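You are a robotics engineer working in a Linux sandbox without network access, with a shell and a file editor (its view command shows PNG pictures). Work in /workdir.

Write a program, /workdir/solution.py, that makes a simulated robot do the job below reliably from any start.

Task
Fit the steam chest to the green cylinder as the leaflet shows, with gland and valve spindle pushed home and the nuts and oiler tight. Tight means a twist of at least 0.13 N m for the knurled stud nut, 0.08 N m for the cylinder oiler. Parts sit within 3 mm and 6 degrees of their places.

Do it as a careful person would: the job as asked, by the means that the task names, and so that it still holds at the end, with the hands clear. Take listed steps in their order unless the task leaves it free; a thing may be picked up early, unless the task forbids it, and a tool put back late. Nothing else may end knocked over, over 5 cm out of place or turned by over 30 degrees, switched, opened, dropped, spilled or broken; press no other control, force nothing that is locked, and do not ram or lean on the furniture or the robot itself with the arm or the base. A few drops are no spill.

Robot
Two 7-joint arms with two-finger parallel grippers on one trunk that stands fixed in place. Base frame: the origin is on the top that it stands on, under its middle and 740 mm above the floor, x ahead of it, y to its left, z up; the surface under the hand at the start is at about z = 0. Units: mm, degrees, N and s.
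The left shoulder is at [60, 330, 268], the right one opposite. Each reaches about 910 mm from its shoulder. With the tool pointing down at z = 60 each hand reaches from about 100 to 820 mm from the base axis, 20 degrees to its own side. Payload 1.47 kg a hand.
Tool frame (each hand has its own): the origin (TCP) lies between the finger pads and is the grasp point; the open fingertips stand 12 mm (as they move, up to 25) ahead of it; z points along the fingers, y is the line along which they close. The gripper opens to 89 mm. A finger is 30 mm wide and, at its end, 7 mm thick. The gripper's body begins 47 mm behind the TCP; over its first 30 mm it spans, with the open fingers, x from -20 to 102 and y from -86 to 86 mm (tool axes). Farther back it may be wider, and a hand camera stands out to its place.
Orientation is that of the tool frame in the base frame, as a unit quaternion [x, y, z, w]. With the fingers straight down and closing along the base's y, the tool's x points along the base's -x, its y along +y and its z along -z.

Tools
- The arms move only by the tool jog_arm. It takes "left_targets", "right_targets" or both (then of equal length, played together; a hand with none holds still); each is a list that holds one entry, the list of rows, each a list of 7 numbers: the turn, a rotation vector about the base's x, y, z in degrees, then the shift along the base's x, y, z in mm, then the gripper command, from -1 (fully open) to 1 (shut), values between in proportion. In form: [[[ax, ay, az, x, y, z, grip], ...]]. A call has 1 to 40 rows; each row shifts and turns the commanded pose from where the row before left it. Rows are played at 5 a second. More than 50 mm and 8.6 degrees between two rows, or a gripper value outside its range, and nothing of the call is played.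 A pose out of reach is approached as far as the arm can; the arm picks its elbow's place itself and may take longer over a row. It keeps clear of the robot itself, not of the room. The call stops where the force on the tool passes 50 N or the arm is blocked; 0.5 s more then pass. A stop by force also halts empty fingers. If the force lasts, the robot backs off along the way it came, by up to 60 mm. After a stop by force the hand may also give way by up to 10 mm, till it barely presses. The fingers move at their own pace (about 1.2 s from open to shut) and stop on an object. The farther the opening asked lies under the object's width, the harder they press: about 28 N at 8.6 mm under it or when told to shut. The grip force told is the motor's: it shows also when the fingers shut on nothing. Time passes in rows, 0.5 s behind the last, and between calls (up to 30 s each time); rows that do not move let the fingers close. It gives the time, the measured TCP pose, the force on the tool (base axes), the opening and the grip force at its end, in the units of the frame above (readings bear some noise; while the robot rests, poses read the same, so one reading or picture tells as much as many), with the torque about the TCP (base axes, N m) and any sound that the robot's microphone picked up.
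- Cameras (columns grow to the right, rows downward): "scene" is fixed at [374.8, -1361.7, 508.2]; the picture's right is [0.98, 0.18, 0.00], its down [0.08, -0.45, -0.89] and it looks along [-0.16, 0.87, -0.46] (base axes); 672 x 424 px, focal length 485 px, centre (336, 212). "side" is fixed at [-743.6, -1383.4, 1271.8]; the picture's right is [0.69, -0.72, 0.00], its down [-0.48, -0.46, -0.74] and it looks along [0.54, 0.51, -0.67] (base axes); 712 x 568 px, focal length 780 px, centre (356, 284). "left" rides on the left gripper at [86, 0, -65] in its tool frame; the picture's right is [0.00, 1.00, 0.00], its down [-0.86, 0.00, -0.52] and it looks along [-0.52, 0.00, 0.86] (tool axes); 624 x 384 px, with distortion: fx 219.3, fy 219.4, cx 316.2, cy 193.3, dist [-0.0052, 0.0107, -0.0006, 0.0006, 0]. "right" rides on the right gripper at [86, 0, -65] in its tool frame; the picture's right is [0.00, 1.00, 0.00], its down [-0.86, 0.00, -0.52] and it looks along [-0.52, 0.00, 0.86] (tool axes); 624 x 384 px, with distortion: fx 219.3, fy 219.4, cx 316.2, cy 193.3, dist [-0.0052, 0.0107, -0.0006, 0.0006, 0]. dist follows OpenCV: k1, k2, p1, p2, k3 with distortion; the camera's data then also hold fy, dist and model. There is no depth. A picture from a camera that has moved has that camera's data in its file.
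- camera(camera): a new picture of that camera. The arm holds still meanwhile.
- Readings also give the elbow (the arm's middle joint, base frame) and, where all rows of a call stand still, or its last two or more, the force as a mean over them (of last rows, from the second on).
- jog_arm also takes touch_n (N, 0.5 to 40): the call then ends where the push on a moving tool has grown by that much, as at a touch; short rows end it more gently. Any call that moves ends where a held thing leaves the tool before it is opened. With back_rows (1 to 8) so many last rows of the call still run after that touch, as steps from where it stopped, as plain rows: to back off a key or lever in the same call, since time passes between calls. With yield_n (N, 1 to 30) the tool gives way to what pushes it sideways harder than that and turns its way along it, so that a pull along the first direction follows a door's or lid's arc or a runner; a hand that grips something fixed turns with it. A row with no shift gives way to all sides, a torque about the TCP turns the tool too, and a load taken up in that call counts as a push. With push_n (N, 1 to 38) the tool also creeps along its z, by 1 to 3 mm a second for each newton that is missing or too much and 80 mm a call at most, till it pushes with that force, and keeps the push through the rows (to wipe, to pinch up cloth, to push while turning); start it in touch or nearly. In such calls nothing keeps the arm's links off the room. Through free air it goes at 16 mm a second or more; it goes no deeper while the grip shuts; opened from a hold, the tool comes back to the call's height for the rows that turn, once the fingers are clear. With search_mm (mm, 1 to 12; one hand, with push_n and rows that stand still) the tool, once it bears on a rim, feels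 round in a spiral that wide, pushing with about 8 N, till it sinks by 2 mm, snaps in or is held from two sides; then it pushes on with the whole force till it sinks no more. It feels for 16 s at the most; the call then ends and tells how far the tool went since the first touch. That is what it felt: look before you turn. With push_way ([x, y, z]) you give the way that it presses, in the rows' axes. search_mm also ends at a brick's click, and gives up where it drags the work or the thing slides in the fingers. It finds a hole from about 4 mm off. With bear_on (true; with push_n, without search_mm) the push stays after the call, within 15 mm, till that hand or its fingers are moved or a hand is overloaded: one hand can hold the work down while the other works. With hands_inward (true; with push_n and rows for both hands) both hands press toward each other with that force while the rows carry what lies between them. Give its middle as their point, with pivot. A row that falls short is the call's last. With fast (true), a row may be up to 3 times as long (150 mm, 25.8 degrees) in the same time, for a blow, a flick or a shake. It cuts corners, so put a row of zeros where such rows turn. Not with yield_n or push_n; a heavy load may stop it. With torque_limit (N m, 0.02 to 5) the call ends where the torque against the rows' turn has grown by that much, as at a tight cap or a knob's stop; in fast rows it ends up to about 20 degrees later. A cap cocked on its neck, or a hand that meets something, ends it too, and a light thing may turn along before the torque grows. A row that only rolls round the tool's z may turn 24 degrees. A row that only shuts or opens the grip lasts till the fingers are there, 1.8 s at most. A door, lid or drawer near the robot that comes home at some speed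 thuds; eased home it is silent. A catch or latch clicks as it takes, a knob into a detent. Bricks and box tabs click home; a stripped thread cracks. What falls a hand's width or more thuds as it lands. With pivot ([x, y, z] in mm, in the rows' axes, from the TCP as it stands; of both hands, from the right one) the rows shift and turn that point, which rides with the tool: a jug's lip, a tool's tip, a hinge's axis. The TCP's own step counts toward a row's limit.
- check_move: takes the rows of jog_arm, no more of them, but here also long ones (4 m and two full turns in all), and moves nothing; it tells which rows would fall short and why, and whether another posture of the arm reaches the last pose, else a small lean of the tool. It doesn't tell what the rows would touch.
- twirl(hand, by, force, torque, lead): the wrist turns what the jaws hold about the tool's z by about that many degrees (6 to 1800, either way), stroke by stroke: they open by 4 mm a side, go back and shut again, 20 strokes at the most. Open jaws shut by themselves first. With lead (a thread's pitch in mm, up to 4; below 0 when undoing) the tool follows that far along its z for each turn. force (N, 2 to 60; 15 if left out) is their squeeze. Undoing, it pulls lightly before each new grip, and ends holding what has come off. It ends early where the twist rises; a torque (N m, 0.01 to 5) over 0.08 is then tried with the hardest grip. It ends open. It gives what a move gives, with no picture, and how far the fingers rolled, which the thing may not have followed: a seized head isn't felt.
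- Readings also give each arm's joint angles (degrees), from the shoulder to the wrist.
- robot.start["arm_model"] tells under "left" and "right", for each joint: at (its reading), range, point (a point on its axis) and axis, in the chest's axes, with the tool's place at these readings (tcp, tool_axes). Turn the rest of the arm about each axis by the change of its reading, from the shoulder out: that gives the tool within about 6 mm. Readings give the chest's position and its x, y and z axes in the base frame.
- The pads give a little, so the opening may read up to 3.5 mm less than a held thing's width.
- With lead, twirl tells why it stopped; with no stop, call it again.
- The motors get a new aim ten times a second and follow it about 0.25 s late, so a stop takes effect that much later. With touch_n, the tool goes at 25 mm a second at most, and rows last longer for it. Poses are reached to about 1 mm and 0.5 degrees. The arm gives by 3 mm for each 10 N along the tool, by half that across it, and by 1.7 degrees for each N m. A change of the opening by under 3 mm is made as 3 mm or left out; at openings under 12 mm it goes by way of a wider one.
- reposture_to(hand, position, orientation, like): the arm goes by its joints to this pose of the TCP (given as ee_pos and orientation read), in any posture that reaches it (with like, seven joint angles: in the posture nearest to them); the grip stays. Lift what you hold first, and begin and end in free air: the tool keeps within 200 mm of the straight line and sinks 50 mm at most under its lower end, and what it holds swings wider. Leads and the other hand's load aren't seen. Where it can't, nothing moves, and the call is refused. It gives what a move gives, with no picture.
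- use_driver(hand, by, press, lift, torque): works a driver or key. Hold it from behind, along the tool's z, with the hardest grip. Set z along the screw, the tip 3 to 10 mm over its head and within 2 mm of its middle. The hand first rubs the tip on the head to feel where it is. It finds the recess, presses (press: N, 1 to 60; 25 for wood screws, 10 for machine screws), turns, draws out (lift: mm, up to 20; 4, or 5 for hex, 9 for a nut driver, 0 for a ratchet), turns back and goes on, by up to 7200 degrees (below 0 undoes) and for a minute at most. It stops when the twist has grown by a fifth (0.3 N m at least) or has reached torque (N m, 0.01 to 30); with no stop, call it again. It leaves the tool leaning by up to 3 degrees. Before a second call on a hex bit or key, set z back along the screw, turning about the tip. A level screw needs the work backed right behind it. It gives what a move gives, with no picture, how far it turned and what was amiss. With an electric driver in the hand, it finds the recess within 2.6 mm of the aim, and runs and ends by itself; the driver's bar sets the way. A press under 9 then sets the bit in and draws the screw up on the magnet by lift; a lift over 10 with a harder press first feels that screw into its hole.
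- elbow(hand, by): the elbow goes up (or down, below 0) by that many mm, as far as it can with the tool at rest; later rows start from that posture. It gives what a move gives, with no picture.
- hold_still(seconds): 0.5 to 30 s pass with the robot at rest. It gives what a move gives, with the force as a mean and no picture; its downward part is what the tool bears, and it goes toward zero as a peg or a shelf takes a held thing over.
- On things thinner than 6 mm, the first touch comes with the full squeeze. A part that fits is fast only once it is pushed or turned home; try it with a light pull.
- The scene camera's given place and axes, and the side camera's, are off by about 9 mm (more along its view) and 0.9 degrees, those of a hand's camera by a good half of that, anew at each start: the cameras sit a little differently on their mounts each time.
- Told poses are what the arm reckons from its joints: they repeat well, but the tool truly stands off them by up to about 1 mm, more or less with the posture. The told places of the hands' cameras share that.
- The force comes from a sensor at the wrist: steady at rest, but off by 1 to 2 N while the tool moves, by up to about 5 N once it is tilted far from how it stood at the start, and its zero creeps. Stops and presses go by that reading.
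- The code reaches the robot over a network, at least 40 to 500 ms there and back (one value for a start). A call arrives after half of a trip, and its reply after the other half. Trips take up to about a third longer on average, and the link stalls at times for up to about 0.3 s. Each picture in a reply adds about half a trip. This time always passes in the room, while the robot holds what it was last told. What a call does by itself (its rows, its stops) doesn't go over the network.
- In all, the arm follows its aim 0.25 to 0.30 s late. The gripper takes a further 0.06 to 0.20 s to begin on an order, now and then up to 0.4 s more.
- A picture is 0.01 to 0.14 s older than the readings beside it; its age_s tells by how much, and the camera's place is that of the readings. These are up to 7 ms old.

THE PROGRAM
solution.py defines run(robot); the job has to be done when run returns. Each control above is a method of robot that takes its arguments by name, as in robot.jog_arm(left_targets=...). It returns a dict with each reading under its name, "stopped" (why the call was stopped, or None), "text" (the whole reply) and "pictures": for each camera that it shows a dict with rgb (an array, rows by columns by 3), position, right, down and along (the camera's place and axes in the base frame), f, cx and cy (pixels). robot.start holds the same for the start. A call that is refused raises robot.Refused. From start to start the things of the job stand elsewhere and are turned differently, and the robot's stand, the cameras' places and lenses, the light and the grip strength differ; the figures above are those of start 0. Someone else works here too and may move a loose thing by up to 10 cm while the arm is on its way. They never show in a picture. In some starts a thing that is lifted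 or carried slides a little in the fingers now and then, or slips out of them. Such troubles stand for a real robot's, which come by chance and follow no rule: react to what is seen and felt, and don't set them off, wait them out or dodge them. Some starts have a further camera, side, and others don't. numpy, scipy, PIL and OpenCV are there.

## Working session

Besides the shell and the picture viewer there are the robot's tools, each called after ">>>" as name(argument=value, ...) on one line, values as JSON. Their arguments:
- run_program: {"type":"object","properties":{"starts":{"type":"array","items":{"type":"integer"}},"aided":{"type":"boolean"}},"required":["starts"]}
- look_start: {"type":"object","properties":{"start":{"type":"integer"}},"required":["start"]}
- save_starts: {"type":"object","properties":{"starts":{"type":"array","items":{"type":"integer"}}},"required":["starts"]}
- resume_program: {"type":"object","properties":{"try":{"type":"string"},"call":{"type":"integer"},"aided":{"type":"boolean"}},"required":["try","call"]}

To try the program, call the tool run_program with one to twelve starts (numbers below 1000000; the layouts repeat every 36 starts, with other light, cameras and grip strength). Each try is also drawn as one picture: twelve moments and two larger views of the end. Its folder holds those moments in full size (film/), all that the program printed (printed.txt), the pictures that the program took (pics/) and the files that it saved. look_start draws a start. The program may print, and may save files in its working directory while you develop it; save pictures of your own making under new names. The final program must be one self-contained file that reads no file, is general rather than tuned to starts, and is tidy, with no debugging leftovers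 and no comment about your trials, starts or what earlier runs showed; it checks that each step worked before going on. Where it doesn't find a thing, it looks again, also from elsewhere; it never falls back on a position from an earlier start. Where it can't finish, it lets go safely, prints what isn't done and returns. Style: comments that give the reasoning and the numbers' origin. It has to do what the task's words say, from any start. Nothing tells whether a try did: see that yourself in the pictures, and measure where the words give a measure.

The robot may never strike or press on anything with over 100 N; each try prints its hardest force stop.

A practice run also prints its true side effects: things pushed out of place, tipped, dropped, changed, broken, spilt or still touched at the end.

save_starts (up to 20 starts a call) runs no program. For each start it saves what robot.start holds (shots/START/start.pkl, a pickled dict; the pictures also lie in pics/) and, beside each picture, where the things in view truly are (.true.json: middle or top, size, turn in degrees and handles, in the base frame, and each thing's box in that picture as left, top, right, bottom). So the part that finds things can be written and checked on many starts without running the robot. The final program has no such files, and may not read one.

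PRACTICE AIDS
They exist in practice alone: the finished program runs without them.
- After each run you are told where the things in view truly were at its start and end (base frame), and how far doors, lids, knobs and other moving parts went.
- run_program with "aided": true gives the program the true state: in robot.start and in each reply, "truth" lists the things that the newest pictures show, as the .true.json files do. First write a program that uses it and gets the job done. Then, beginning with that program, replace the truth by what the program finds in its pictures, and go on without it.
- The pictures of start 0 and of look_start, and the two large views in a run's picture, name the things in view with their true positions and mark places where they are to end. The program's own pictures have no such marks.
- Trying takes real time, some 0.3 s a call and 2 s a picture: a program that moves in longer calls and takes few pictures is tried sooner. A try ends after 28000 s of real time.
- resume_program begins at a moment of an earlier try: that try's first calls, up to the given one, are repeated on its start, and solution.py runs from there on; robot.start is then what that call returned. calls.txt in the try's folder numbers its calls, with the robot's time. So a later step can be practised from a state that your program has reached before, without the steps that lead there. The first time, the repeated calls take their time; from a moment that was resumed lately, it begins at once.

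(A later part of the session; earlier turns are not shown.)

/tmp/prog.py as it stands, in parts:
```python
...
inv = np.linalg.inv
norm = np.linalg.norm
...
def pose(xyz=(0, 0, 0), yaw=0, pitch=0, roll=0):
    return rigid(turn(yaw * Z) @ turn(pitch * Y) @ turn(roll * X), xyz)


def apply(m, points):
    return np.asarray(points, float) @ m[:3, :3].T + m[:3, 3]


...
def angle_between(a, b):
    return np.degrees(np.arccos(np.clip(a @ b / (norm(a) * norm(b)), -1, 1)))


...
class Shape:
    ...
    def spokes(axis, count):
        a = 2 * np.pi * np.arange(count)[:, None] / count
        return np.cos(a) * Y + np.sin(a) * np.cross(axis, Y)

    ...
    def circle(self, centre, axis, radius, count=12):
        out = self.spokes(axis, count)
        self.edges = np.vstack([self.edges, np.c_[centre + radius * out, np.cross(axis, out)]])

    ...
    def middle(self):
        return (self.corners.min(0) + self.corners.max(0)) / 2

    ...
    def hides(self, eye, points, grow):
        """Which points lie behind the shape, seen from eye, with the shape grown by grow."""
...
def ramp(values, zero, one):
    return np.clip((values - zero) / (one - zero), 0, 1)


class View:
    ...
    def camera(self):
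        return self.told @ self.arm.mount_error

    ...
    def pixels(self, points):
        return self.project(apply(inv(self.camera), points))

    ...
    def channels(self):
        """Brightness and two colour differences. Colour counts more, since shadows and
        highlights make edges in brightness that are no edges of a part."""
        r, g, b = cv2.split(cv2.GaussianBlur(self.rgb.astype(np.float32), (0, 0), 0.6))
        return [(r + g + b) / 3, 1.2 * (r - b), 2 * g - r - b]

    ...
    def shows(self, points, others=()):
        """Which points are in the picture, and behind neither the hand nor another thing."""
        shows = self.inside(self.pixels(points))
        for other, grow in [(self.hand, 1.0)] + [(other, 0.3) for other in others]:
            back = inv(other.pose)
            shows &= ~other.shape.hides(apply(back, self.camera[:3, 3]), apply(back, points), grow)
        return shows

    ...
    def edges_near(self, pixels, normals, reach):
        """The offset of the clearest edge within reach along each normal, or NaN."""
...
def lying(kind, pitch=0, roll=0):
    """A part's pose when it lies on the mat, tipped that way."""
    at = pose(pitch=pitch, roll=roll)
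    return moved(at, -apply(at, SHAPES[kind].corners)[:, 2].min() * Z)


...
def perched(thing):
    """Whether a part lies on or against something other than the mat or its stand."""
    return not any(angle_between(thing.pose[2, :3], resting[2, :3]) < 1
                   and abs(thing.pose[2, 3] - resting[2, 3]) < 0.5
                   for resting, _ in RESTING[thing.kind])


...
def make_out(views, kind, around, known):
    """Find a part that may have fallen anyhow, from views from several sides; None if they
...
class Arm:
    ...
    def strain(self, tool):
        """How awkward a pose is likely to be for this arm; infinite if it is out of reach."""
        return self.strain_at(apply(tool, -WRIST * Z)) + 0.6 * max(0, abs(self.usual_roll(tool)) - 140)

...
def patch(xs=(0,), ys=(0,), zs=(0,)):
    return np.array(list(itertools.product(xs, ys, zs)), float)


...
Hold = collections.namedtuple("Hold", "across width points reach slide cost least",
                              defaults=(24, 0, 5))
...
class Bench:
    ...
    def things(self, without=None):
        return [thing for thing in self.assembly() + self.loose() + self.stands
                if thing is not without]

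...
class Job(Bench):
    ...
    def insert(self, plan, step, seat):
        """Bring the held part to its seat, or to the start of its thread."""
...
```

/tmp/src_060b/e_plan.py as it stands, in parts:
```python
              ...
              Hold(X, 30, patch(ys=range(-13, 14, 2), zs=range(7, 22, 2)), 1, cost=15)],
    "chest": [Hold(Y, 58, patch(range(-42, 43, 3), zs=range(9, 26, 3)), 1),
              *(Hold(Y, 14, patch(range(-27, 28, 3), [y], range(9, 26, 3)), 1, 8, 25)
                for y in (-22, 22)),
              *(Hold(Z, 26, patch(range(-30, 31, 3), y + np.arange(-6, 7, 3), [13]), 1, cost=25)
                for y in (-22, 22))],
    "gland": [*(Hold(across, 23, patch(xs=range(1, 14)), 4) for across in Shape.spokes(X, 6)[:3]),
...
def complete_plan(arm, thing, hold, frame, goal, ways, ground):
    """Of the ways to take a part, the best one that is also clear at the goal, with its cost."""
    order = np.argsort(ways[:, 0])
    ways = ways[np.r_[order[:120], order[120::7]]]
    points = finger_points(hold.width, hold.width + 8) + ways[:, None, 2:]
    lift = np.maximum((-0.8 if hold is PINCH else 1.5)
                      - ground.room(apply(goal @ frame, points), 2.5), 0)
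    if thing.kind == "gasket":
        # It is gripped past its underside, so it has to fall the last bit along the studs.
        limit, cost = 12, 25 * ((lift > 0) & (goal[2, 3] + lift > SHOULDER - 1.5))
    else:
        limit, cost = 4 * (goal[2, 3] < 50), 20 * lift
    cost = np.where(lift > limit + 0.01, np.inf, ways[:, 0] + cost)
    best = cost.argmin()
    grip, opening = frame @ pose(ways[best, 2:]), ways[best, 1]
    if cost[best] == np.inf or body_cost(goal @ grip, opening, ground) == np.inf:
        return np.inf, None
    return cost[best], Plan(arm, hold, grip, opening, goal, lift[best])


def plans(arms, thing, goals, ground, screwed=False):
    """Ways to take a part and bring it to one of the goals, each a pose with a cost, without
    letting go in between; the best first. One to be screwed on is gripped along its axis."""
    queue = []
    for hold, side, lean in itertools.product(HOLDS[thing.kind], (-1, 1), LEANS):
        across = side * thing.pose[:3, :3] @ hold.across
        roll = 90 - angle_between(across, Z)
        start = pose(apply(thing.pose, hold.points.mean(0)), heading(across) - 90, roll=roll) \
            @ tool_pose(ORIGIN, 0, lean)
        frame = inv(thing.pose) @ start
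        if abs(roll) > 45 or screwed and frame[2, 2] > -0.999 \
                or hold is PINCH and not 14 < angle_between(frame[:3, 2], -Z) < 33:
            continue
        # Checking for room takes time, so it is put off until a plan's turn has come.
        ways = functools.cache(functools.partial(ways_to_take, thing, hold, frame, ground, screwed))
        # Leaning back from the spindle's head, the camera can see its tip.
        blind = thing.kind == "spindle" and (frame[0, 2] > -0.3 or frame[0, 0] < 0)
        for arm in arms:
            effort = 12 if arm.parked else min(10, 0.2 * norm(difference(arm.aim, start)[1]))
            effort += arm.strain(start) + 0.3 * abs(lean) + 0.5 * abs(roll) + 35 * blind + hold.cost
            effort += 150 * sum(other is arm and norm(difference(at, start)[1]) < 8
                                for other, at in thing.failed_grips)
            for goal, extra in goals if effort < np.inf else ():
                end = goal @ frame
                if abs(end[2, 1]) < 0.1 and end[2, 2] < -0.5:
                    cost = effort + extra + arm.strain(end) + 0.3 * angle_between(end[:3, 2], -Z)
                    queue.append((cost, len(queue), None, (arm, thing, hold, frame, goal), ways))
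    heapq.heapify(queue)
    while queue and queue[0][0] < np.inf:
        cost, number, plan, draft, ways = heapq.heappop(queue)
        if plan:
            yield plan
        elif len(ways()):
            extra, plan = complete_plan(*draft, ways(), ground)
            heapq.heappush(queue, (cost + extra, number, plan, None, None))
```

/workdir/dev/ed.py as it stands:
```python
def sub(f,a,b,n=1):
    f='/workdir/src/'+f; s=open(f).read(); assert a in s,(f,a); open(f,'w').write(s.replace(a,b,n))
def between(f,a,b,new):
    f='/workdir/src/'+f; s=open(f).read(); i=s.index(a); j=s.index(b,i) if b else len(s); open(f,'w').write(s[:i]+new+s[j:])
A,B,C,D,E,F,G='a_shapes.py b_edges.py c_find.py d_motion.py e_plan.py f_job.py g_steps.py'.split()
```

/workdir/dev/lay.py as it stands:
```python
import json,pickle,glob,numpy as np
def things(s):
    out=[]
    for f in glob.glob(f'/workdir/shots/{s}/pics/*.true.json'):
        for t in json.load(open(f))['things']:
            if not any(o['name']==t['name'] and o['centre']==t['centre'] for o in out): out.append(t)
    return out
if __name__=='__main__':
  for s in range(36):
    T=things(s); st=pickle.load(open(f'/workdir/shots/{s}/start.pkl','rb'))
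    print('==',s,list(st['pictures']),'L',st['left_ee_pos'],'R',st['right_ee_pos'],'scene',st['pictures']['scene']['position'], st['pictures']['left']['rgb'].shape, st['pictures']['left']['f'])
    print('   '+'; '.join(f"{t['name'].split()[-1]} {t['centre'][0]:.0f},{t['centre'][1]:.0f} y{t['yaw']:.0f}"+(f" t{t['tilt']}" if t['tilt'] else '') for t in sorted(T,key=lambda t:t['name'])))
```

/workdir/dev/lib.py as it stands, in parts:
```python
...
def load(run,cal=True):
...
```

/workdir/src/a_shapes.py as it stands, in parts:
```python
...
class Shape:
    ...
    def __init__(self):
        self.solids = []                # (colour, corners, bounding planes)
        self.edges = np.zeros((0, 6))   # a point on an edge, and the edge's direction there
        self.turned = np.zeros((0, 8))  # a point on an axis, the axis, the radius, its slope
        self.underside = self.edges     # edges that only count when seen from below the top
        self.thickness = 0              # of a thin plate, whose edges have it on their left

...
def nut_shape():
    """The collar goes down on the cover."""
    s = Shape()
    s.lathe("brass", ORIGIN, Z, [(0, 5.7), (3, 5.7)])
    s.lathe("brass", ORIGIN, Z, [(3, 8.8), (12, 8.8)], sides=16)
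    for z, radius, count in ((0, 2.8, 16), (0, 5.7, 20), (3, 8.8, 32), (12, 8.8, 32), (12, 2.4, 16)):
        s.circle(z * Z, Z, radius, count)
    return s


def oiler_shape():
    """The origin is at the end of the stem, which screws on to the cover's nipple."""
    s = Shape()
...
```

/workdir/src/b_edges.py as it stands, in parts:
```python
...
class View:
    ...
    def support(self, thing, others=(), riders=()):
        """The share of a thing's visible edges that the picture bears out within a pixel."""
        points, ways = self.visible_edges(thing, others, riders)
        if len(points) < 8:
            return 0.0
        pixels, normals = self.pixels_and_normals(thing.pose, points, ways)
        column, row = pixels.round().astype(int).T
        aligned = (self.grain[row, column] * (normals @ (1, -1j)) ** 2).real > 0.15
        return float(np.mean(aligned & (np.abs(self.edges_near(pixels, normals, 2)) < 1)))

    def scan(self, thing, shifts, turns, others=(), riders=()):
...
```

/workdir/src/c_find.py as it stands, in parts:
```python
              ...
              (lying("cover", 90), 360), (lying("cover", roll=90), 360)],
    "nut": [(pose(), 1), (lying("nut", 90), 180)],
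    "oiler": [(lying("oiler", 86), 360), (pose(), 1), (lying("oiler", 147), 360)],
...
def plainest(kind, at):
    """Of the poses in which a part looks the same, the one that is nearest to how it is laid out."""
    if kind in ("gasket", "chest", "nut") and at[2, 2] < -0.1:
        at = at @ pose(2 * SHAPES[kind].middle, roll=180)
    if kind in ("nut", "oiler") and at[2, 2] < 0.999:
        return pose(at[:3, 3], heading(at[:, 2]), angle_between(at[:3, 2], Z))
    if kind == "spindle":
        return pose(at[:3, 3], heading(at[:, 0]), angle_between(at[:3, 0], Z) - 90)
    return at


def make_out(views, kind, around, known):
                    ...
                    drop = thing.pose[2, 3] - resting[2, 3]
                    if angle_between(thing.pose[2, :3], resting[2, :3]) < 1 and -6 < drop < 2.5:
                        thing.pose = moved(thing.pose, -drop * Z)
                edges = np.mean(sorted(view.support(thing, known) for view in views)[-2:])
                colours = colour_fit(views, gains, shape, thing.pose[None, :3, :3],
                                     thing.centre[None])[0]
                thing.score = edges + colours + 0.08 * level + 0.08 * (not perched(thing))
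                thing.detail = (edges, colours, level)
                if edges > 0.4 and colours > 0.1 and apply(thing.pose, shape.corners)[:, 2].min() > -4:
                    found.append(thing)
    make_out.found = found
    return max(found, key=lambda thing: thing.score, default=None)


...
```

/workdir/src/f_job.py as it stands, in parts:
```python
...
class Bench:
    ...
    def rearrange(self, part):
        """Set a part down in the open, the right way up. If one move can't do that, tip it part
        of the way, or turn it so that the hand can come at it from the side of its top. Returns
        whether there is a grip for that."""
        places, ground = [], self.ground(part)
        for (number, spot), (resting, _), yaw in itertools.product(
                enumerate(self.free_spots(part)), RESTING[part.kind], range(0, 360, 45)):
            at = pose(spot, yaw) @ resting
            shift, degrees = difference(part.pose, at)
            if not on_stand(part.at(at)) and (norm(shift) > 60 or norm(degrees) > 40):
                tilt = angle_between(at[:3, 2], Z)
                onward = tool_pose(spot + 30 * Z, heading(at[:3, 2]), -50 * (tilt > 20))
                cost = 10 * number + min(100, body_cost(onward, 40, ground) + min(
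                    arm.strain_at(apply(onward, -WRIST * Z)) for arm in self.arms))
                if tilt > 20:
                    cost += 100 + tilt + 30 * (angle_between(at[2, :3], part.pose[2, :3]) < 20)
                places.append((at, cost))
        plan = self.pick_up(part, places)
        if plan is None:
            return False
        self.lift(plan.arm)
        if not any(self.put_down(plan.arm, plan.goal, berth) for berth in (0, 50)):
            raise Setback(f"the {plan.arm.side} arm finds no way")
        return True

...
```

```bash
cd /workdir; grep "^4[3-7][0-9] " runs/060_start1088/log.txt | grep -v "check\|camera" | sed 's/the twist at the wrist rose to the torque asked for/TWIST/; s/stopped in row/STOP/' | cut -c1-290; python - <<'E'
import pickle,glob
for f in sorted(glob.glob('/workdir/runs/060_start1088/v04[2-9]*.pkl')):
    print(f[-9:],[(t['centre'],t['yaw']) for t in pickle.load(open(f,'rb'))['truth'] if 'nut' in t['name'] and t['centre'][2]>100])
E
```

```text
430 1078s jog_a l 4  [410.5 146.5  59.7  12.9   0.    0.1] e [-0.5  0.   0.6] F [-0.1, 0.1, -0.7] T [-0.02, -0.02, 0.01] w 18.0 J7 -140.0 el 557  
432 1080s jog_a l 7  [319.  -15.7 196.5  10.1  -0.1   0.1] e [-0.5 -0.1 -0.1] F [-0.1, 0.0, -0.8] T [-0.02, -0.01, 0.01] w 18.0 J7 -117.4 el 564  
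434 1082s jog_a l 3  [275.5 -25.  196.6   9.9  -0.5  -0.1] e [-0.2 -0.4  0. ] F [-0.2, 0.2, -0.8] T [-0.03, -0.05, 0.0] w 18.0 J7 -113.2 el 565  
435 1084s jog_a l 7 {'touch_n': 5} [276.2 -24.6 161.4   9.9  -0.6  -0.1] e [ 0.5 -0.  -0.5] F [-0.3, -0.1, -0.7] T [0.01, -0.07, 0.01] w 18.0 J7 -113.0 el 565  
436 1085s jog_a l 1  [275.3 -25.  161.4   9.9  -0.6  -0.1] e [-0.1 -0.4 -0.4] F [-0.2, 0.0, -0.6] T [0.0, -0.06, 0.01] w 18.0 J7 -112.9 el 565  
437 1086s jog_a l 1  [276.4 -24.5 162.4   9.9  -0.6  -0.1] e [ 0.6 -0.3  0.6] F [-0.3, 0.0, -0.8] T [0.0, -0.07, 0.01] w 18.0 J7 -113.0 el 565  
438 1087s jog_a l 1  [275.1 -25.2 162.    9.9  -0.6  -0.1] e [-0.1 -0.9  0.2] F [-0.2, 0.2, -0.7] T [-0.03, -0.05, 0.01] w 18.0 J7 -112.9 el 565  
439 1089s jog_a l 11 {'touch_n': 3} [275.4 -24.6 156.2   9.9  -0.6  -0.1] e [ 0.2 -0.3  7.6] F [-0.1, 0.1, -0.2] T [0.02, -0.06, 0.01] w 18.0 J7 -112.9 el 564 STOP 8 (left hand): the force on the tool changed by as much as was asked; the commanded p 
440 1095s jog_a l 24 {'push_n': 3, 'push_way': [-0.0, 0.0, -1.0]} [276.3 -24.3 148.2  10.   -0.7   0.1] e [ 0.9  0.3 -8. ] F [1.7, 1.8, 1.9] T [0.04, -0.05, 0.0] w 18.0 J7 -112.9 el 564  
441 1096s jog_a l 1  [276.3 -24.3 148.3   9.9  -0.7  -0.1] e [ 0.5 -0.   0.1] F [-0.3, 1.6, 2.3] T [0.0, -0.08, 0.0] w 18.0 J7 -113.0 el 564  
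442 1097s jog_a l 7 {'touch_n': 3} [276.3 -24.2 148.3   9.9  -0.7  -0.1] e [0.5 0.1 7.4] F [0.1, 0.4, -0.1] T [-0.03, -0.1, 0.0] w 18.0 J7 -113.0 el 564 STOP 2 (left hand): the force on the tool changed by as much as was asked; the commanded p 
443 1166s twirl l  {'by': 1200, 'force': 20, 'torque': 0.14, 'lead': 0.8} [275.5 -24.3 145.4 -31.   -0.8   0.1] e [-0.8 -0.1 -2.9] F [-0.1, 0.1, -0.3] T [0.0, -0.04, 0.01] w 27.5 J7 -153.7 el 564  ['fingers rolled: 1120.0', 'strokes: 7']
444 1226s twirl l  {'by': 1200, 'force': 20, 'torque': 0.14, 'lead': 0.8} [275.4 -24.3 142.7 -31.3  -0.9   0.1] e [-0.1  0.  -2.7] F [-0.1, 0.0, -0.5] T [0.0, -0.03, 0.0] w 27.5 J7 -154.3 el 563  ['fingers rolled: 900.0', 'strokes: 6']
445 1226s jog_a l 1  [276.3 -24.7 144.6 -31.3  -0.2   0.2] e [ 0.  -0.5  0.2] F [-0.2, 0.0, -0.5] T [-0.01, -0.04, 0.01] w 27.5 J7 -154.1 el 564  
446 1250s twirl l  {'by': 1200, 'force': 20, 'torque': 0.14, 'lead': 0.8} [275.4 -23.8 143.1  41.8  -0.3   0.1] e [-0.9  0.4 -1.3] F [0.0, -0.1, -0.5] T [0.02, -0.02, 0.0] w 27.5 J7 -81.7 el 564 TWIST ['fingers rolled: 133.0', 'strokes: 3']
447 1251s jog_a l 1  [276.7 -24.5 144.5  41.8   0.2  -0.1] e [ 0.4 -0.3  0.1] F [0.0, 0.2, -0.5] T [-0.02, -0.01, 0.01] w 27.5 J7 -81.1 el 564  
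448 1265s twirl l  {'by': 45, 'force': 20, 'torque': 0.19, 'lead': 0.8} [275.6 -24.  144.3  14.4   0.3  -0.2] e [-0.7  0.2 -0.1] F [0.1, 0.0, -0.4] T [0.01, 0.0, 0.0] w 26.8 J7 -108.5 el 564 TWIST ['fingers rolled: 24.0', 'strokes: 2']
449 1277s twirl l  {'by': 45, 'force': 20, 'torque': 0.15, 'lead': 0.8} [275.6 -24.  144.1  12.7   0.3  -0.2] e [ 0.   0.  -0.2] F [0.1, 0.0, -0.4] T [0.0, 0.01, 0.0] w 28.0 J7 -110.1 el 564 TWIST ['fingers rolled: 1.0', 'strokes: 2']
450 1278s jog_a l 1  [275.6 -24.  144.1  12.7   0.3  -0.2] e [0. 0. 0.] F [0.1, 0.1, -0.5] T [-0.02, 0.01, 0.01] w 40.0 J7 -110.1 el 564  
451 1280s jog_a l 3  [275.6 -24.4 154.3  12.7   0.3  -0.2] e [ 0.  -0.4  0.2] F [-0.1, 0.1, -0.4] T [-0.02, -0.02, 0.0] w 40.0 J7 -110.5 el 564  
452 1281s jog_a l 3  [275.7 -24.3 189.3  12.7   0.3  -0.2] e [ 0.1 -0.4  0.2] F [-0.2, 0.1, -0.4] T [-0.01, -0.05, 0.0] w 40.0 J7 -111.6 el 565  
454 1283s jog_a l 2  [319.9 -16.2 196.8   9.8   0.1  -0. ] e [0.3 0.3 0. ] F [0.0, 0.1, -0.4] T [-0.02, -0.01, 0.0] w 88.5 J7 -118.8 el 564  
457 1286s jog_a l 3  [235.4 -24.3 212.8  -0.1  -0.1   0.1] e [ 0.1 -0.3 -0. ] F [0.0, 0.2, 0.0] T [-0.04, -0.04, -0.01] w 88.5 J7 -122.1 el 564  
460 1287s jog_a l 1  [256.3  -4.3 185.9  -0.5  -0.1  -0.1] e [-0.  -0.3  0.7] F [0.0, -0.1, 0.0] T [0.02, -0.02, 0.0] w 88.5 J7 -126.0 el 564  
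462 1290s jog_a l 1  [256.   -3.9 185.2  -0.5  -0.1  -0. ] e [-0.3  0.2 -0.2] F [-0.3, 0.1, -0.5] T [-0.02, -0.05, 0.0] w 31.5 J7 -125.9 el 564  
464 1292s jog_a l 2  [273.  -23.4 201.3   9.6  -0.   -0.3] e [-0.4  0.1 -0.4] F [0.0, 0.0, -0.6] T [0.0, -0.02, 0.0] w 31.5 J7 -115.5 el 565  
467 1295s jog_a l 1  [273.9 -23.6 202.1   8.8  -0.   -0.3] e [ 0.1  0.2 -0.6] F [-0.1, 0.1, -0.9] T [-0.01, -0.01, 0.0] w 31.5 J7 -116.3 el 565  
468 1298s jog_a l 14 {'touch_n': 6} [273.5 -23.6 147.3   8.8  -0.   -0.3] e [-0.4  0.4 -0.4] F [0.0, -0.1, -0.2] T [0.01, -0.02, 0.0] w 31.5 J7 -114.7 el 564  
469 1300s jog_a l 1  [273.7 -24.  147.6   8.8  -0.   -0.5] e [-0.1 -0.1 -0.1] F [0.3, -1.8, -0.2] T [-0.02, -0.02, 0.01] w 18.0 J7 -114.7 el 564  
470 1361s twirl l  {'by': 1200, 'force': 20, 'torque': 0.14, 'lead': 0.8} [275.4 -24.1 146.3 -43.4   0.4  -0.3] e [ 1.6 -0.2 -1.4] F [-0.1, -0.2, -0.5] T [0.0, -0.02, 0.0] w 26.8 J7 -166.8 el 564  ['fingers rolled: 460.0', 'strokes: 8']
471 1362s jog_a l 1  [273.7 -24.5 146.3 -43.5  -0.1  -0.1] e [ 0.  -0.5  0. ] F [-0.2, 0.0, -0.5] T [0.01, -0.04, 0.01] w 26.8 J7 -166.4 el 564  
472 1396s twirl l  {'by': 1200, 'force': 20, 'torque': 0.14, 'lead': 0.8} [275.2 -24.  146.2 143.8   0.    0. ] e [ 1.5  0.  -0.1] F [-0.1, -0.2, -0.4] T [0.02, -0.03, 0.0] w 28.0 J7 20.2 el 564 TWIST ['fingers rolled: 171.0', 'strokes: 4']
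473 1396s jog_a l 1  [274.2 -24.4 146.1 143.8   0.    0. ] e [ 0.5 -0.4 -0.1] F [-0.1, -0.4, -0.4] T [0.04, -0.03, 0.0] w 28.0 J7 20.3 el 564  
474 1403s twirl l  {'by': 45, 'force': 20, 'torque': 0.19, 'lead': 0.8} [274.1 -22.6 145.9  98.8   0.2  -0. ] e [ 0.4  1.4 -0.3] F [-0.1, -0.2, -0.4] T [0.03, -0.04, -0.01] w 28.0 J7 -24.7 el 564  ['fingers rolled: 45.0', 'strokes: 1']
475 1404s jog_a l 1  [273.8 -24.4 146.1  98.8   0.2  -0. ] e [ 0.1 -0.4  0.2] F [0.1, -0.1, -0.6] T [0.01, 0.0, 0.0] w 28.0 J7 -24.5 el 564  
476 1416s twirl l  {'by': 45, 'force': 20, 'torque': 0.15, 'lead': 0.8} [275.3 -24.1 145.7  95.9   0.1  -0.1] e [ 1.6 -0.1 -0.2] F [-0.1, -0.3, -0.5] T [0.03, -0.02, 0.01] w 28.0 J7 -27.4 el 564 TWIST ['fingers rolled: 2.0', 'strokes: 2']
477 1417s jog_a l 1  [275.3 -24.1 145.7  95.9   0.1  -0.1] e [0. 0. 0.] F [-0.1, -0.2, -0.5] T [0.02, -0.02, 0.01] w 40.0 J7 -27.4 el 564  
478 1419s jog_a l 3  [275.  -24.1 155.8  95.9  -0.   -0.2] e [-0.3  0.   0.1] F [-0.3, -0.3, -0.6] T [0.04, -0.06, 0.0] w 40.0 J7 -27.8 el 564  
479 1420s jog_a l 3  [274.3 -24.3 191.1  95.9  -0.   -0.2] e [-0.9 -0.2  0.4] F [-0.2, -0.2, -0.6] T [0.02, -0.04, 0.0] w 40.0 J7 -29.1 el 565  
v0420.pkl [([317.0, -25.0, 122.0], 161.0), ([275.0, 55.0, 122.0], -143.0)]
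v0424.pkl [([317.0, -25.0, 122.0], 161.0), ([275.0, 55.0, 122.0], -143.0)]
v0433.pkl [([317.0, -25.0, 122.0], 161.0), ([275.0, 55.0, 122.0], -143.0), ([318.0, -16.0, 175.0], 149.0)]
v0455.pkl [([317.0, -25.0, 122.0], 161.0), ([275.0, 55.0, 122.0], -143.0), ([274.0, -25.0, 122.0], 141.0)]
v0458.pkl [([317.0, -25.0, 122.0], 161.0), ([275.0, 55.0, 122.0], -143.0), ([274.0, -25.0, 122.0], 141.0)]
v0461.pkl [([317.0, -25.0, 122.0], 161.0), ([275.0, 55.0, 122.0], -143.0), ([274.0, -25.0, 122.0], 141.0)]
v0465.pkl [([317.0, -25.0, 122.0], 161.0), ([275.0, 55.0, 122.0], -143.0), ([274.0, -25.0, 122.0], 141.0)]
v0482.pkl [([317.0, -25.0, 122.0], 161.0), ([275.0, 55.0, 122.0], -143.0), ([274.0, -25.0, 122.0], 134.0)]
v0488.pkl [([317.0, -25.0, 122.0], 161.0), ([275.0, 55.0, 122.0], -143.0), ([274.0, -25.0, 122.0], 134.0)]
v0497.pkl [([317.0, -25.0, 122.0], 161.0), ([303.0, 12.0, 175.0], -158.0), ([275.0, 55.0, 122.0], -143.0), ([274.0, -25.0, 122.0], 134.0)]
```

```bash
cd /workdir; awk '/===== 9 nut 2/{f=1} f' runs/060_start1085/log.txt | grep "#\|=====\|camera" | grep -v assembly | cut -c1-200 | tr '\n' '|' | sed 's/camera //g' | fold -w 3000; awk '/===== 9 nut/{f=1} /===== 10 nut/{f=0} f' runs/060_start1081/log.txt | grep -v check | cut -c1-230 | head -24
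```

```text
===== 9 nut 2 cpu 71 real 1156|362 right|   # grasp nut (array([-0.64, -0.77,  0.  ]), 17.6)  [139.75  19.05  27.   142.     0.     0.  ] 0.0|371 right|   # SETBACK the nut slipped out of the fingers|===== 9 nut 2 cpu 73 real 1176|375 right|378 right|381 right|   # make_out nut None|384 right|387 right|390 right|   # make_out nut None|395 left|398 left|401 left|406 right|409 right|412 right|   # SETBACK the nut is not where it was|===== 9 nut 2 cpu 94 real 1253|415 right|418 right|421 right|   # make_out nut None|424 right|427 right|430 right|   # make_out nut (array([299.58, -41.96,  95.  , 172.63,  82.81,   0.  ]), array([0.52, 0.1 , 0.  ]), True)|433 right|   # SETBACK there is no grip from which the nut can be fitted|===== 9 nut 2 cpu 115 real 1316|436 right|439 right|442 right|   # make_out nut None|445 right|448 right|451 right|   # make_out nut None|456 left|459 left|462 left|467 right|470 right|473 right|   # SETBACK the nut is not where it was|===== 9 nut 2 cpu 138 real 1392|476 right|479 right|482 right|   # make_out nut None|485 right|488 right|491 right|   # make_out nut (array([295.92, -41.44,  40.96, -89.18,  90.  ,   0.  ]), array([0.92, 0.2 , 1.  ]), True)|494 right|   # SETBACK there is no grip from which the nut can be fitted|===== 9 nut 2 cpu 79 real 919
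321 816s jog_a l 1  [361.5  83.5 195.9  10.    0.    0.1] e [-0.2 -0.2  0.1] F [0.4, 0.3, 0.4] T [-0.06, 0.08, 0.04] w 31.7 J7 -120.5 el 560  
323 818s jog_a l 6  [397.7 -52.1  83.4  12.1   0.3  -0.3] e [ 0.  -0.4  0.4] F [0.5, 0.4, 0.7] T [-0.1, 0.08, 0.04] w 31.7 J7 -132.2 el 522  
324 camera left
326 823s jog_a l 1  [397.3 -51.8  83.   12.9  -0.3  -0.2] e [-0.1 -0.3  0. ] F [0.3, 0.4, 0.2] T [-0.09, 0.05, 0.03] w 31.7 J7 -132.0 el 522  
   # grasp nut (array([-0.34,  0.94,  0.  ]), 17.6)  [397.45 -51.46  28.    13.     0.     0.  ] 0.0
327 827s jog_a l 14 {'touch_n': 6} [397.5 -51.4  28.1  12.9  -0.2  -0.1] e [0.1 0.1 0.1] F [0.3, 0.4, 0.3] T [-0.08, 0.05, 0.05] w 31.7 J7 -136.3 el 500  
328 828s jog_a l 1  [397.4 -51.4  28.5  12.9  -0.1   0.4] e [-0.1  0.   0.5] F [0.6, 0.4, 0.5] T [-0.08, 0.1, 0.03] w 0.0 J7 -135.8 el 500  
   # SETBACK the fingers did not get hold of the nut
===== 9 nut 2 cpu 83 real 933
329 830s jog_a l 1  [397.4 -51.4  28.4  12.9  -0.1   0.4] e [ 0.   0.  -0.1] F [0.6, 0.5, 0.5] T [-0.09, 0.09, 0.03] w 12.0 J7 -135.8 el 500  
330 831s jog_a l 3  [397.2 -51.2  38.   12.9  -0.1   0.4] e [-0.2  0.3 -0.5] F [0.3, 0.5, 0.3] T [-0.1, 0.07, 0.03] w 12.0 J7 -135.0 el 504  
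331 833s jog_a l 3  [397.  -51.2  73.6  12.9  -0.1   0.4] e [-0.5  0.5  0.1] F [0.3, 0.5, 0.3] T [-0.09, 0.06, 0.04] w 12.0 J7 -132.1 el 518  
333 841s jog_a l 32  [ 410.5  -13.3  105.2 -109.8    0.1   -0.1] e [-0.6  0.6  0.2] F [0.4, 0.2, 0.3] T [-0.06, 0.07, 0.03] w 88.8 J7 78.6 el 462  
334 camera left
336 847s jog_a l 24  [383.4 -88.1 105.2  70.1   0.3  -0.1] e [-0.4  0.9  0.2] F [0.2, 0.2, -0.1] T [-0.06, 0.06, 0.05] w 88.8 J7 -74.8 el 511  
337 camera left
339 852s jog_a l 12  [435.5 -64.  105.  160.3   0.2  -0.3] e [0.5 1.1 0. ] F [0.3, 0.3, 0.2] T [-0.07, 0.05, 0.03] w 88.8 J7 0.4 el 477  
340 camera left
   # make_out nut (array([353.05, -77.06,   0.  , -76.1 ,   0.  ,   0.  ]), array([0.97, 0.79, 1.  ]), False)
342 865s jog_a l 22  [254.6  96.3 183.7   0.1   0.3  -0.5] e [-0.9  0.7 -0.2] F [0.7, 0.2, 0.2] T [-0.06, 0.12, 0.03] w 88.8 J7 -91.6 el 460  
343 camera left
   # assembly [294.65 115.89   0.52 -89.88  -0.02   0.  ] 0.77 328
344 870s jog_a l 1  [255.   96.8 183.8   0.3   0.2  -0.3] e [-0.4  1.1 -0.1] F [0.7, 0.4, 0.2] T [-0.08, 0.11, 0.03] w 31.2 J7 -91.5 el 460  
```

```bash
cd /workdir; python - <<'E'
import sys; sys.path.insert(0,'dev')
from ed import *
sub(A,'''        self.thickness = 0 ''','''        self.plain = np.zeros((0, 3))   # points on a face that is told by having no edges
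        self.thickness = 0 ''')
sub(A,'''        s.circle(z * Z, Z, radius, count)
    return s


def oiler''','''        s.circle(z * Z, Z, radius, count)
    s.plain = np.vstack([12 * Z + radius * s.spokes(Z, 24) for radius in (5, 5.7, 6.4)])
    return s


def oiler''')
sub(B,'''        """The share of a thing's visible edges that the picture bears out within a pixel."""''','''        """The share of a thing's visible edges that the picture bears out within a pixel, less
        what speaks against its plain face."""''')
sub(B,'''        return float(np.mean(aligned & (np.abs(self.edges_near(pixels, normals, 2)) < 1)))
''','''        borne_out = aligned & (np.abs(self.edges_near(pixels, normals, 2)) < 1)
        return float(borne_out.mean()) - self.mottling(thing, others)

    def mottling(self, thing, others):
        """The light on a nut's top varies by up to 7 % on the mat and 16 % between the fingers.
        On the side of its collar, which has the same outline, it varies twice as much or more."""
        plain = thing.shape.plain
        plain = apply(thing.pose, plain[~thing.shape.hides(
            apply(inv(thing.pose), self.camera[:3, 3]), plain, -0.3)])
        plain = plain[self.shows(plain, [other for other in others if other is not thing])]
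        if len(plain) < 20:
            return 0.0
        column, row = self.pixels(plain).round().astype(int).T
        light = self.channels[0][row, column] + 1
        return 0.45 * float(ramp(light.std() / light.mean(), 0.07, 0.3))
''')
sub(C,'''(lying("nut", 90), 180)],''','''(lying("nut", 90), 360), (lying("nut", 180), 1)],''')
sub(C,'''("gasket", "chest", "nut") and''','''("gasket", "chest") and''')
sub(C,'''                if edges > 0.4 and colours > 0.1 and apply(thing.pose, shape.corners)[:, 2].min() > -4:''',
'''                # The gland and the piston rod's nut have the edges of a nut, but are known things.
                if edges > 0.4 and colours > (0.3 if kind == "nut" else 0.1) \\
                        and apply(thing.pose, shape.corners)[:, 2].min() > -4:''')
E
cat > /tmp/c7.py <<'E'
import sys; sys.path.insert(0,'/tmp'); from t7 import *
for run,ns,around in (('060_start1092',(300,303,306),(344,-497,20)),('060_start1092',(325,328,331),(371,-492,20)),('054_start34',(64,67,70),(305,-212,20)),('054_start34',(73,76,79),(229,-254,20)),('054_start34',(100,103,106),(300,-120,20)),('060_start1092',(387,390,393),(267,-374,130)),('060_start1092',(396,399,402),(372,-347,10)),('060_start1092',(508,511,514),(300,-130,10)),('060_start1081',(334,337,340),(397,-51,10)),('060_start1085',(424,427,430),(273,54,0))):
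    V=[gv(run,n) for n in ns]; j=V[-1][1]; views=[v for v,_ in V]
    f=make_out(views,'nut',np.array(around,float),j.things())
    T=[t for v in views for t in v.d['truth'] if 'nut' in t['name']]
    if f:
        t=min(T,key=lambda t:norm(t['centre']-f.centre)); print(run,ns,'truth',t['centre'],t['tilt'],t['yaw'])
        seen=[]
        for g in sorted(make_out.found,key=lambda g:-g.score):
            if all(angle_between(g.pose[:3,2],s)>30 for s in seen) and len(seen)<3:
                seen.append(g.pose[:3,2]); print('    ',g.centre,g.pose[:3,2],'%.2f'%g.score,np.array(g.detail),perched(g))
    else: print(run,ns,None)
E
time python /tmp/c7.py
```

```text
060_start1092 (300, 303, 306) truth [372.0, -492.0, 6.0] 180 33.0
     [ 371.86 -492.32    6.  ] [ 0. -0. -1.] 1.95 [0.9  0.89 1.  ] False
     [ 371.85 -492.34    6.  ] [0. 0. 1.] 1.42 [0.49 0.78 1.  ] False
060_start1092 (325, 328, 331) truth [378.0, -493.0, 6.0] 180 33.0
     [ 378.28 -493.71    6.  ] [-0. -0. -1.] 1.91 [0.86 0.89 1.  ] False
     [ 378.1  -493.71    2.46] [0.04 0.01 1.  ] 1.50 [0.63 0.86 0.  ] True
     [ 245.43 -396.37   41.51] [-0.   -0.97  0.23] 1.26 [0.78 0.49 0.  ] True
054_start34 (64, 67, 70) truth [229.0, -255.0, 6.0] 180 23.0
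     [ 228.66 -254.34    6.  ] [ 0.  0. -1.] 1.84 [0.83 0.86 1.  ] False
     [ 228.49 -254.43    3.17] [0.03 0.03 1.  ] 1.51 [0.66 0.85 0.  ] True
054_start34 (73, 76, 79) truth [229.0, -255.0, 6.0] 180 23.0
     [ 228.61 -254.44    6.  ] [ 0.  0. -1.] 1.74 [0.78 0.81 1.  ] False
     [ 228.7  -254.48    6.  ] [0. 0. 1.] 1.54 [0.59 0.79 1.  ] False
054_start34 (100, 103, 106) truth [301.0, -122.0, 6.0] 180 -138.0
     [ 300.16 -121.84    6.  ] [ 0.  0. -1.] 1.80 [0.8  0.84 1.  ] False
     [ 299.94 -121.79    3.07] [ 0.06 -0.01  1.  ] 1.54 [0.72 0.82 0.  ] True
060_start1092 (387, 390, 393) truth [366.0, -349.0, 9.0] 90 -77.0
     [ 366.06 -348.2     8.8 ] [0.96 0.27 0.  ] 1.52 [0.68 0.69 1.  ] False
     [ 366.38 -348.38   10.18] [-0. -0. -1.] 1.26 [0.47 0.71 1.  ] True
     [ 368.34 -349.08    8.72] [ 0.05  0.55 -0.83] 1.12 [0.47 0.65 0.  ] True
060_start1092 (396, 399, 402) truth [366.0, -349.0, 9.0] 90 -77.0
     [ 366.13 -349.35    8.8 ] [0.97 0.24 0.  ] 1.75 [0.88 0.71 1.  ] False
     [ 366.54 -349.35    8.79] [ 0.  0. -1.] 1.27 [0.49 0.7  1.  ] True
     [ 366.92 -349.27    6.74] [-0.98 -0.14 -0.13] 1.25 [0.55 0.7  0.  ] True
060_start1092 (508, 511, 514) truth [304.0, -129.0, 9.0] 90 0.0
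     [ 303.71 -129.35    8.8 ] [-0.03  1.    0.  ] 1.78 [0.85 0.77 1.  ] False
     [ 303.69 -127.51   10.14] [-0. -0. -1.] 1.48 [0.62 0.78 1.  ] True
060_start1081 (334, 337, 340) truth [354.0, -77.0, 6.0] 0 -10.0
     [353.03 -77.1    6.  ] [0. 0. 1.] 1.97 [0.95 0.86 1.  ] False
     [353.01 -77.15   9.26] [ 0.  0. -1.] 1.63 [0.67 0.88 1.  ] True
     [354.06 -75.57   8.8 ] [-0.58 -0.81  0.  ] 1.41 [0.44 0.81 1.  ] False
060_start1085 (424, 427, 430) None
real	1m19.254s
user	1m26.453s
sys	0m1.989s
```

```bash
cd /workdir; python - <<'E'
import sys; sys.path.insert(0,'dev')
from ed import *
sub(E,'''    "chest": [Hold(Y, 58, patch(range(-42, 43, 3), zs=range(9, 26, 3)), 1),
              *(Hold(Y, 14, patch(range(-27, 28, 3), [y], range(9, 26, 3)), 1, 8, 25)
                for y in (-22, 22)),
              *(Hold(Z, 26, patch(range(-30, 31, 3), y + np.arange(-6, 7, 3), [13]), 1, cost=25)
''','''    # The chest weighs 6 N, and swings between the pads if they are 20 mm off its middle.
    "chest": [Hold(Y, 58, patch(range(-42, 43, 3), zs=range(9, 26, 3)), 1, 8),
              *(Hold(Y, 14, patch(range(-27, 28, 3), [y], range(9, 26, 3)), 1, 8, 25)
                for y in (-22, 22)),
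              *(Hold(Z, 26, patch(range(-30, 31, 3), y + np.arange(-6, 7, 3), [13]), 1, 8, 25)
''')
sub(E,'''    else:
        limit, cost = 4 * (goal[2, 3] < 50), 20 * lift
''','''    elif thing.kind == "nut":
        # It is too small to be tipped over and set down before a corner of the fingers lands.
        limit, cost = 14 * (goal[2, 3] < 50), 3 * lift
    else:
        limit, cost = 4 * (goal[2, 3] < 50), 20 * lift
''')
sub(E,'''    queue = []
    for hold''','''    queue, goal_poses = [], np.array([goal for goal, _ in goals])
    for hold''')
sub(E,'''            for goal, extra in goals if effort < np.inf else ():
                end = goal @ frame
                if abs(end[2, 1]) < 0.1 and end[2, 2] < -0.5:
                    cost = effort + extra + arm.strain(end) + 0.3 * angle_between(end[:3, 2], -Z)
                    queue.append((cost, len(queue), None, (arm, thing, hold, frame, goal), ways))
''','''            for i in upright if effort < np.inf else ():
                (goal, extra), end = goals[i], ends[i]
                cost = effort + extra + arm.strain(end) + 0.3 * angle_between(end[:3, 2], -Z)
                queue.append((cost, len(queue), None, (arm, thing, hold, frame, goal), ways))
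''')
sub(E,'''        for arm in arms:
            effort = 12''','''        ends = goal_poses @ frame
        upright = np.flatnonzero((np.abs(ends[:, 2, 1]) < 0.1) & (ends[:, 2, 2] < -0.5))
        for arm in arms:
            effort = 12''')
sub(F,'''                places.append((at, cost))
''','''                # Upside down, a nut can be tipped on to any of its sides.
                spins = range(0, 360, 30) if part.kind == "nut" and tilt > 20 else [0]
                places += [(at @ pose(yaw=spin), cost) for spin in spins]
''')
E
cat dev/q9.py | head -50; ls runs/060_start1092/s0[89]*; ls runs/060_start1112/s*
```

```text
from lib import *
import lay
class FR:
    def __init__(s,st): s.start=st
def feasible(job,arm,tool,op):
    w=apply(tool,-WRIST*Z); r=[norm((w-a.shoulder)[:2]) for a in job.arms]
    sk=hand_shape(round(op)).skin; sk=apply(tool,sk[sk[:,2]>-200]); sk=sk[sk[:,2]<330]
    for a in job.arms:
        d=(sk-a.shoulder)[:,:2]; n=norm(d,axis=1)
        if (n<66+16*np.clip(d[:,0]/n,0,1)**2).any(): return False
    return min(r)>200 and abs(arm.usual_roll(tool))<174
def rig(job,log):
    """pretend to move"""
    for a in job.arms:
        a.travel=lambda goal,g,then=(),berth=0,a=a: all(feasible(job,a,t,a.opening) for t in [goal,*then]) or bool(log.append('x'))
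        def mv(*p,a=a,**k): a.aim=p[-1]; a.reply=dict(a.reply,**{a.side+'_ee_pos':p[-1][:3,3]})
        a.move=mv
    job.use=lambda a:None
    def pick(part,goals,screwed=False):
        for pl in plans(job.arms,part,goals,job.ground(part),screwed):
            if feasible(job,pl.arm,part.pose@pl.grip,pl.opening) and feasible(job,pl.arm,pl.goal@pl.grip,pl.opening):
                log.append(f"{pl.arm.side[0]}{attitude(part.pose@pl.grip)[1]:.0f}{'~' if abs(attitude(part.pose@pl.grip)[2])>6 else ''}/{attitude(pl.goal@pl.grip)[1]:.0f}"+('w' if pl.hold.cost>5 else '')+('g' if pl.opening-pl.hold.width<9 else '')+' '); part.stand=None; job.cur=part; return pl
            log.append('x')
    job.pick_up=pick; job.lift=lambda a:None
    def put(arm,goal,berth=0): job.cur.pose=goal; return True
    job.put_down=put
    sh=job.shove
    def shove(p): log.append("SHOVE "); return sh(p)
    job.shove=shove; job.look_for=lambda p:(_ for _ in ()).throw(Setback("lost"))
def note(*a): pass
import builtins
if __name__=='__main__':
  globals()['note']=note; Bench.shove.__globals__['note']=note
  for s in map(int,sys.argv[1:]):
    job=Job(FR(pickle.load(open(f'/workdir/shots/{s}/start.pkl','rb')))); T=[x for x in map(from_truth,lay.things(s)) if x]
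    c=[t for t in T if t.kind=='cylinder']
    if not c: print(s,'no cylinder'); continue
    job.cylinder=c[0]; job.parts=[t for t in T if t.kind!='cylinder']; out=[]; log=[]; rig(job,log)
    for p in job.parts:
        if on_stand(p): p.stand=Thing(STANDS[p.kind],p.pose); job.stands.append(p.stand)
    for a in job.arms: a.parked=True
    for step in STEPS:
        P=job.loose(step.kind)
        if not P: continue
        p=min(P,key=lambda p:norm(p.centre-job.cylinder.centre)); t0=time.time(); log.clear()
        try: pl,seat=job.fetch(p,step.seats,step.twist>0)
        except Setback as e: log.append('FAIL'); seat=step.seats[0]
        txt=''.join(log).strip()
        import re; txt=re.sub(r'x{3,}',lambda m:f'x{len(m[0])}:',txt)
        if not re.fullmatch(r'[lr]-?\d+/-?\d+',txt) or time.time()-t0>5: out.append(f'{step.kind[:4]} {txt}'+(f' [{time.time()-t0:.0f}s]' if time.time()-t0>5 else ''))
runs/060_start1092/s08_287.pkl
runs/060_start1092/s08_297.pkl
runs/060_start1092/s08_319.pkl
runs/060_start1092/s08_374.pkl
runs/060_start1092/s08_505.pkl
runs/060_start1112/s02_107.pkl
runs/060_start1112/s02_73.pkl
runs/060_start1112/s03_142.pkl
runs/060_start1112/solution.py
```

```bash
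cd /workdir; ls; wc -l src/*.py; cat dev/b.sh; ls dev
```

```text
dev
pics
runs
shots
solution.py
src
start0
   430 src/a_shapes.py
   324 src/b_edges.py
   394 src/c_find.py
   334 src/d_motion.py
   177 src/e_plan.py
   548 src/f_job.py
   352 src/g_steps.py
  2559 total
#!/bin/bash
# b.sh [last step] [state file]
cd /workdir
{ cat src/*.py dev/shim.py $X; echo "LAST=${1:-99}"; if [ -n "$2" ]; then python -c "
import zlib,base64,sys; print('STATE=',base64.b64encode(zlib.compress(open('$2','rb').read())))"; else echo "STATE=None"; fi; cat dev/run.py; } > solution.py
python -c "import ast;ast.parse(open('solution.py').read())" && wc -l solution.py
L
S
aid.py
b.sh
base0.py
base1.py
ed.py
handpic.py
lay.py
lib.py
m.png
m1.py
m2.py
m3.py
m4.py
m5.py
m6.py
m7.py
meas.py
mo.py
mont.py
mp.py
n1.py
n2.py
n3.py
n4.py
pk2png.py
q1.py
q10.py
q11.py
q2.py
q3.py
q4.py
q5.py
q6.py
q7.py
q8.py
q9.py
r1.py
r2.py
r3.py
r4.py
r5.py
r6.py
run.py
shim.py
t10.py
t11.py
t12.py
t13.py
t14.py
t15.py
t16.py
t17.py
t18.py
t19.py
t20.py
t21.py
t22.py
t24.py
t25.py
t26.py
t27.py
t28.py
t29.py
t30.py
t31.py
t32.py
t33.py
t34.py
t9.py
u1.py
u2.py
w1.py
w2.py
w3.py
x1.py
x10.py
x11.py
x12.py
x13.py
x14.py
x2.py
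x3.py
x4.py
x5.py
x6.py
x7.py
x8.py
x9.py
y1.py
y2.py
z1.py
z2.py
z3.py
z4.py
z5.py
z6.py
z7.py
z8.py
z9.py
```

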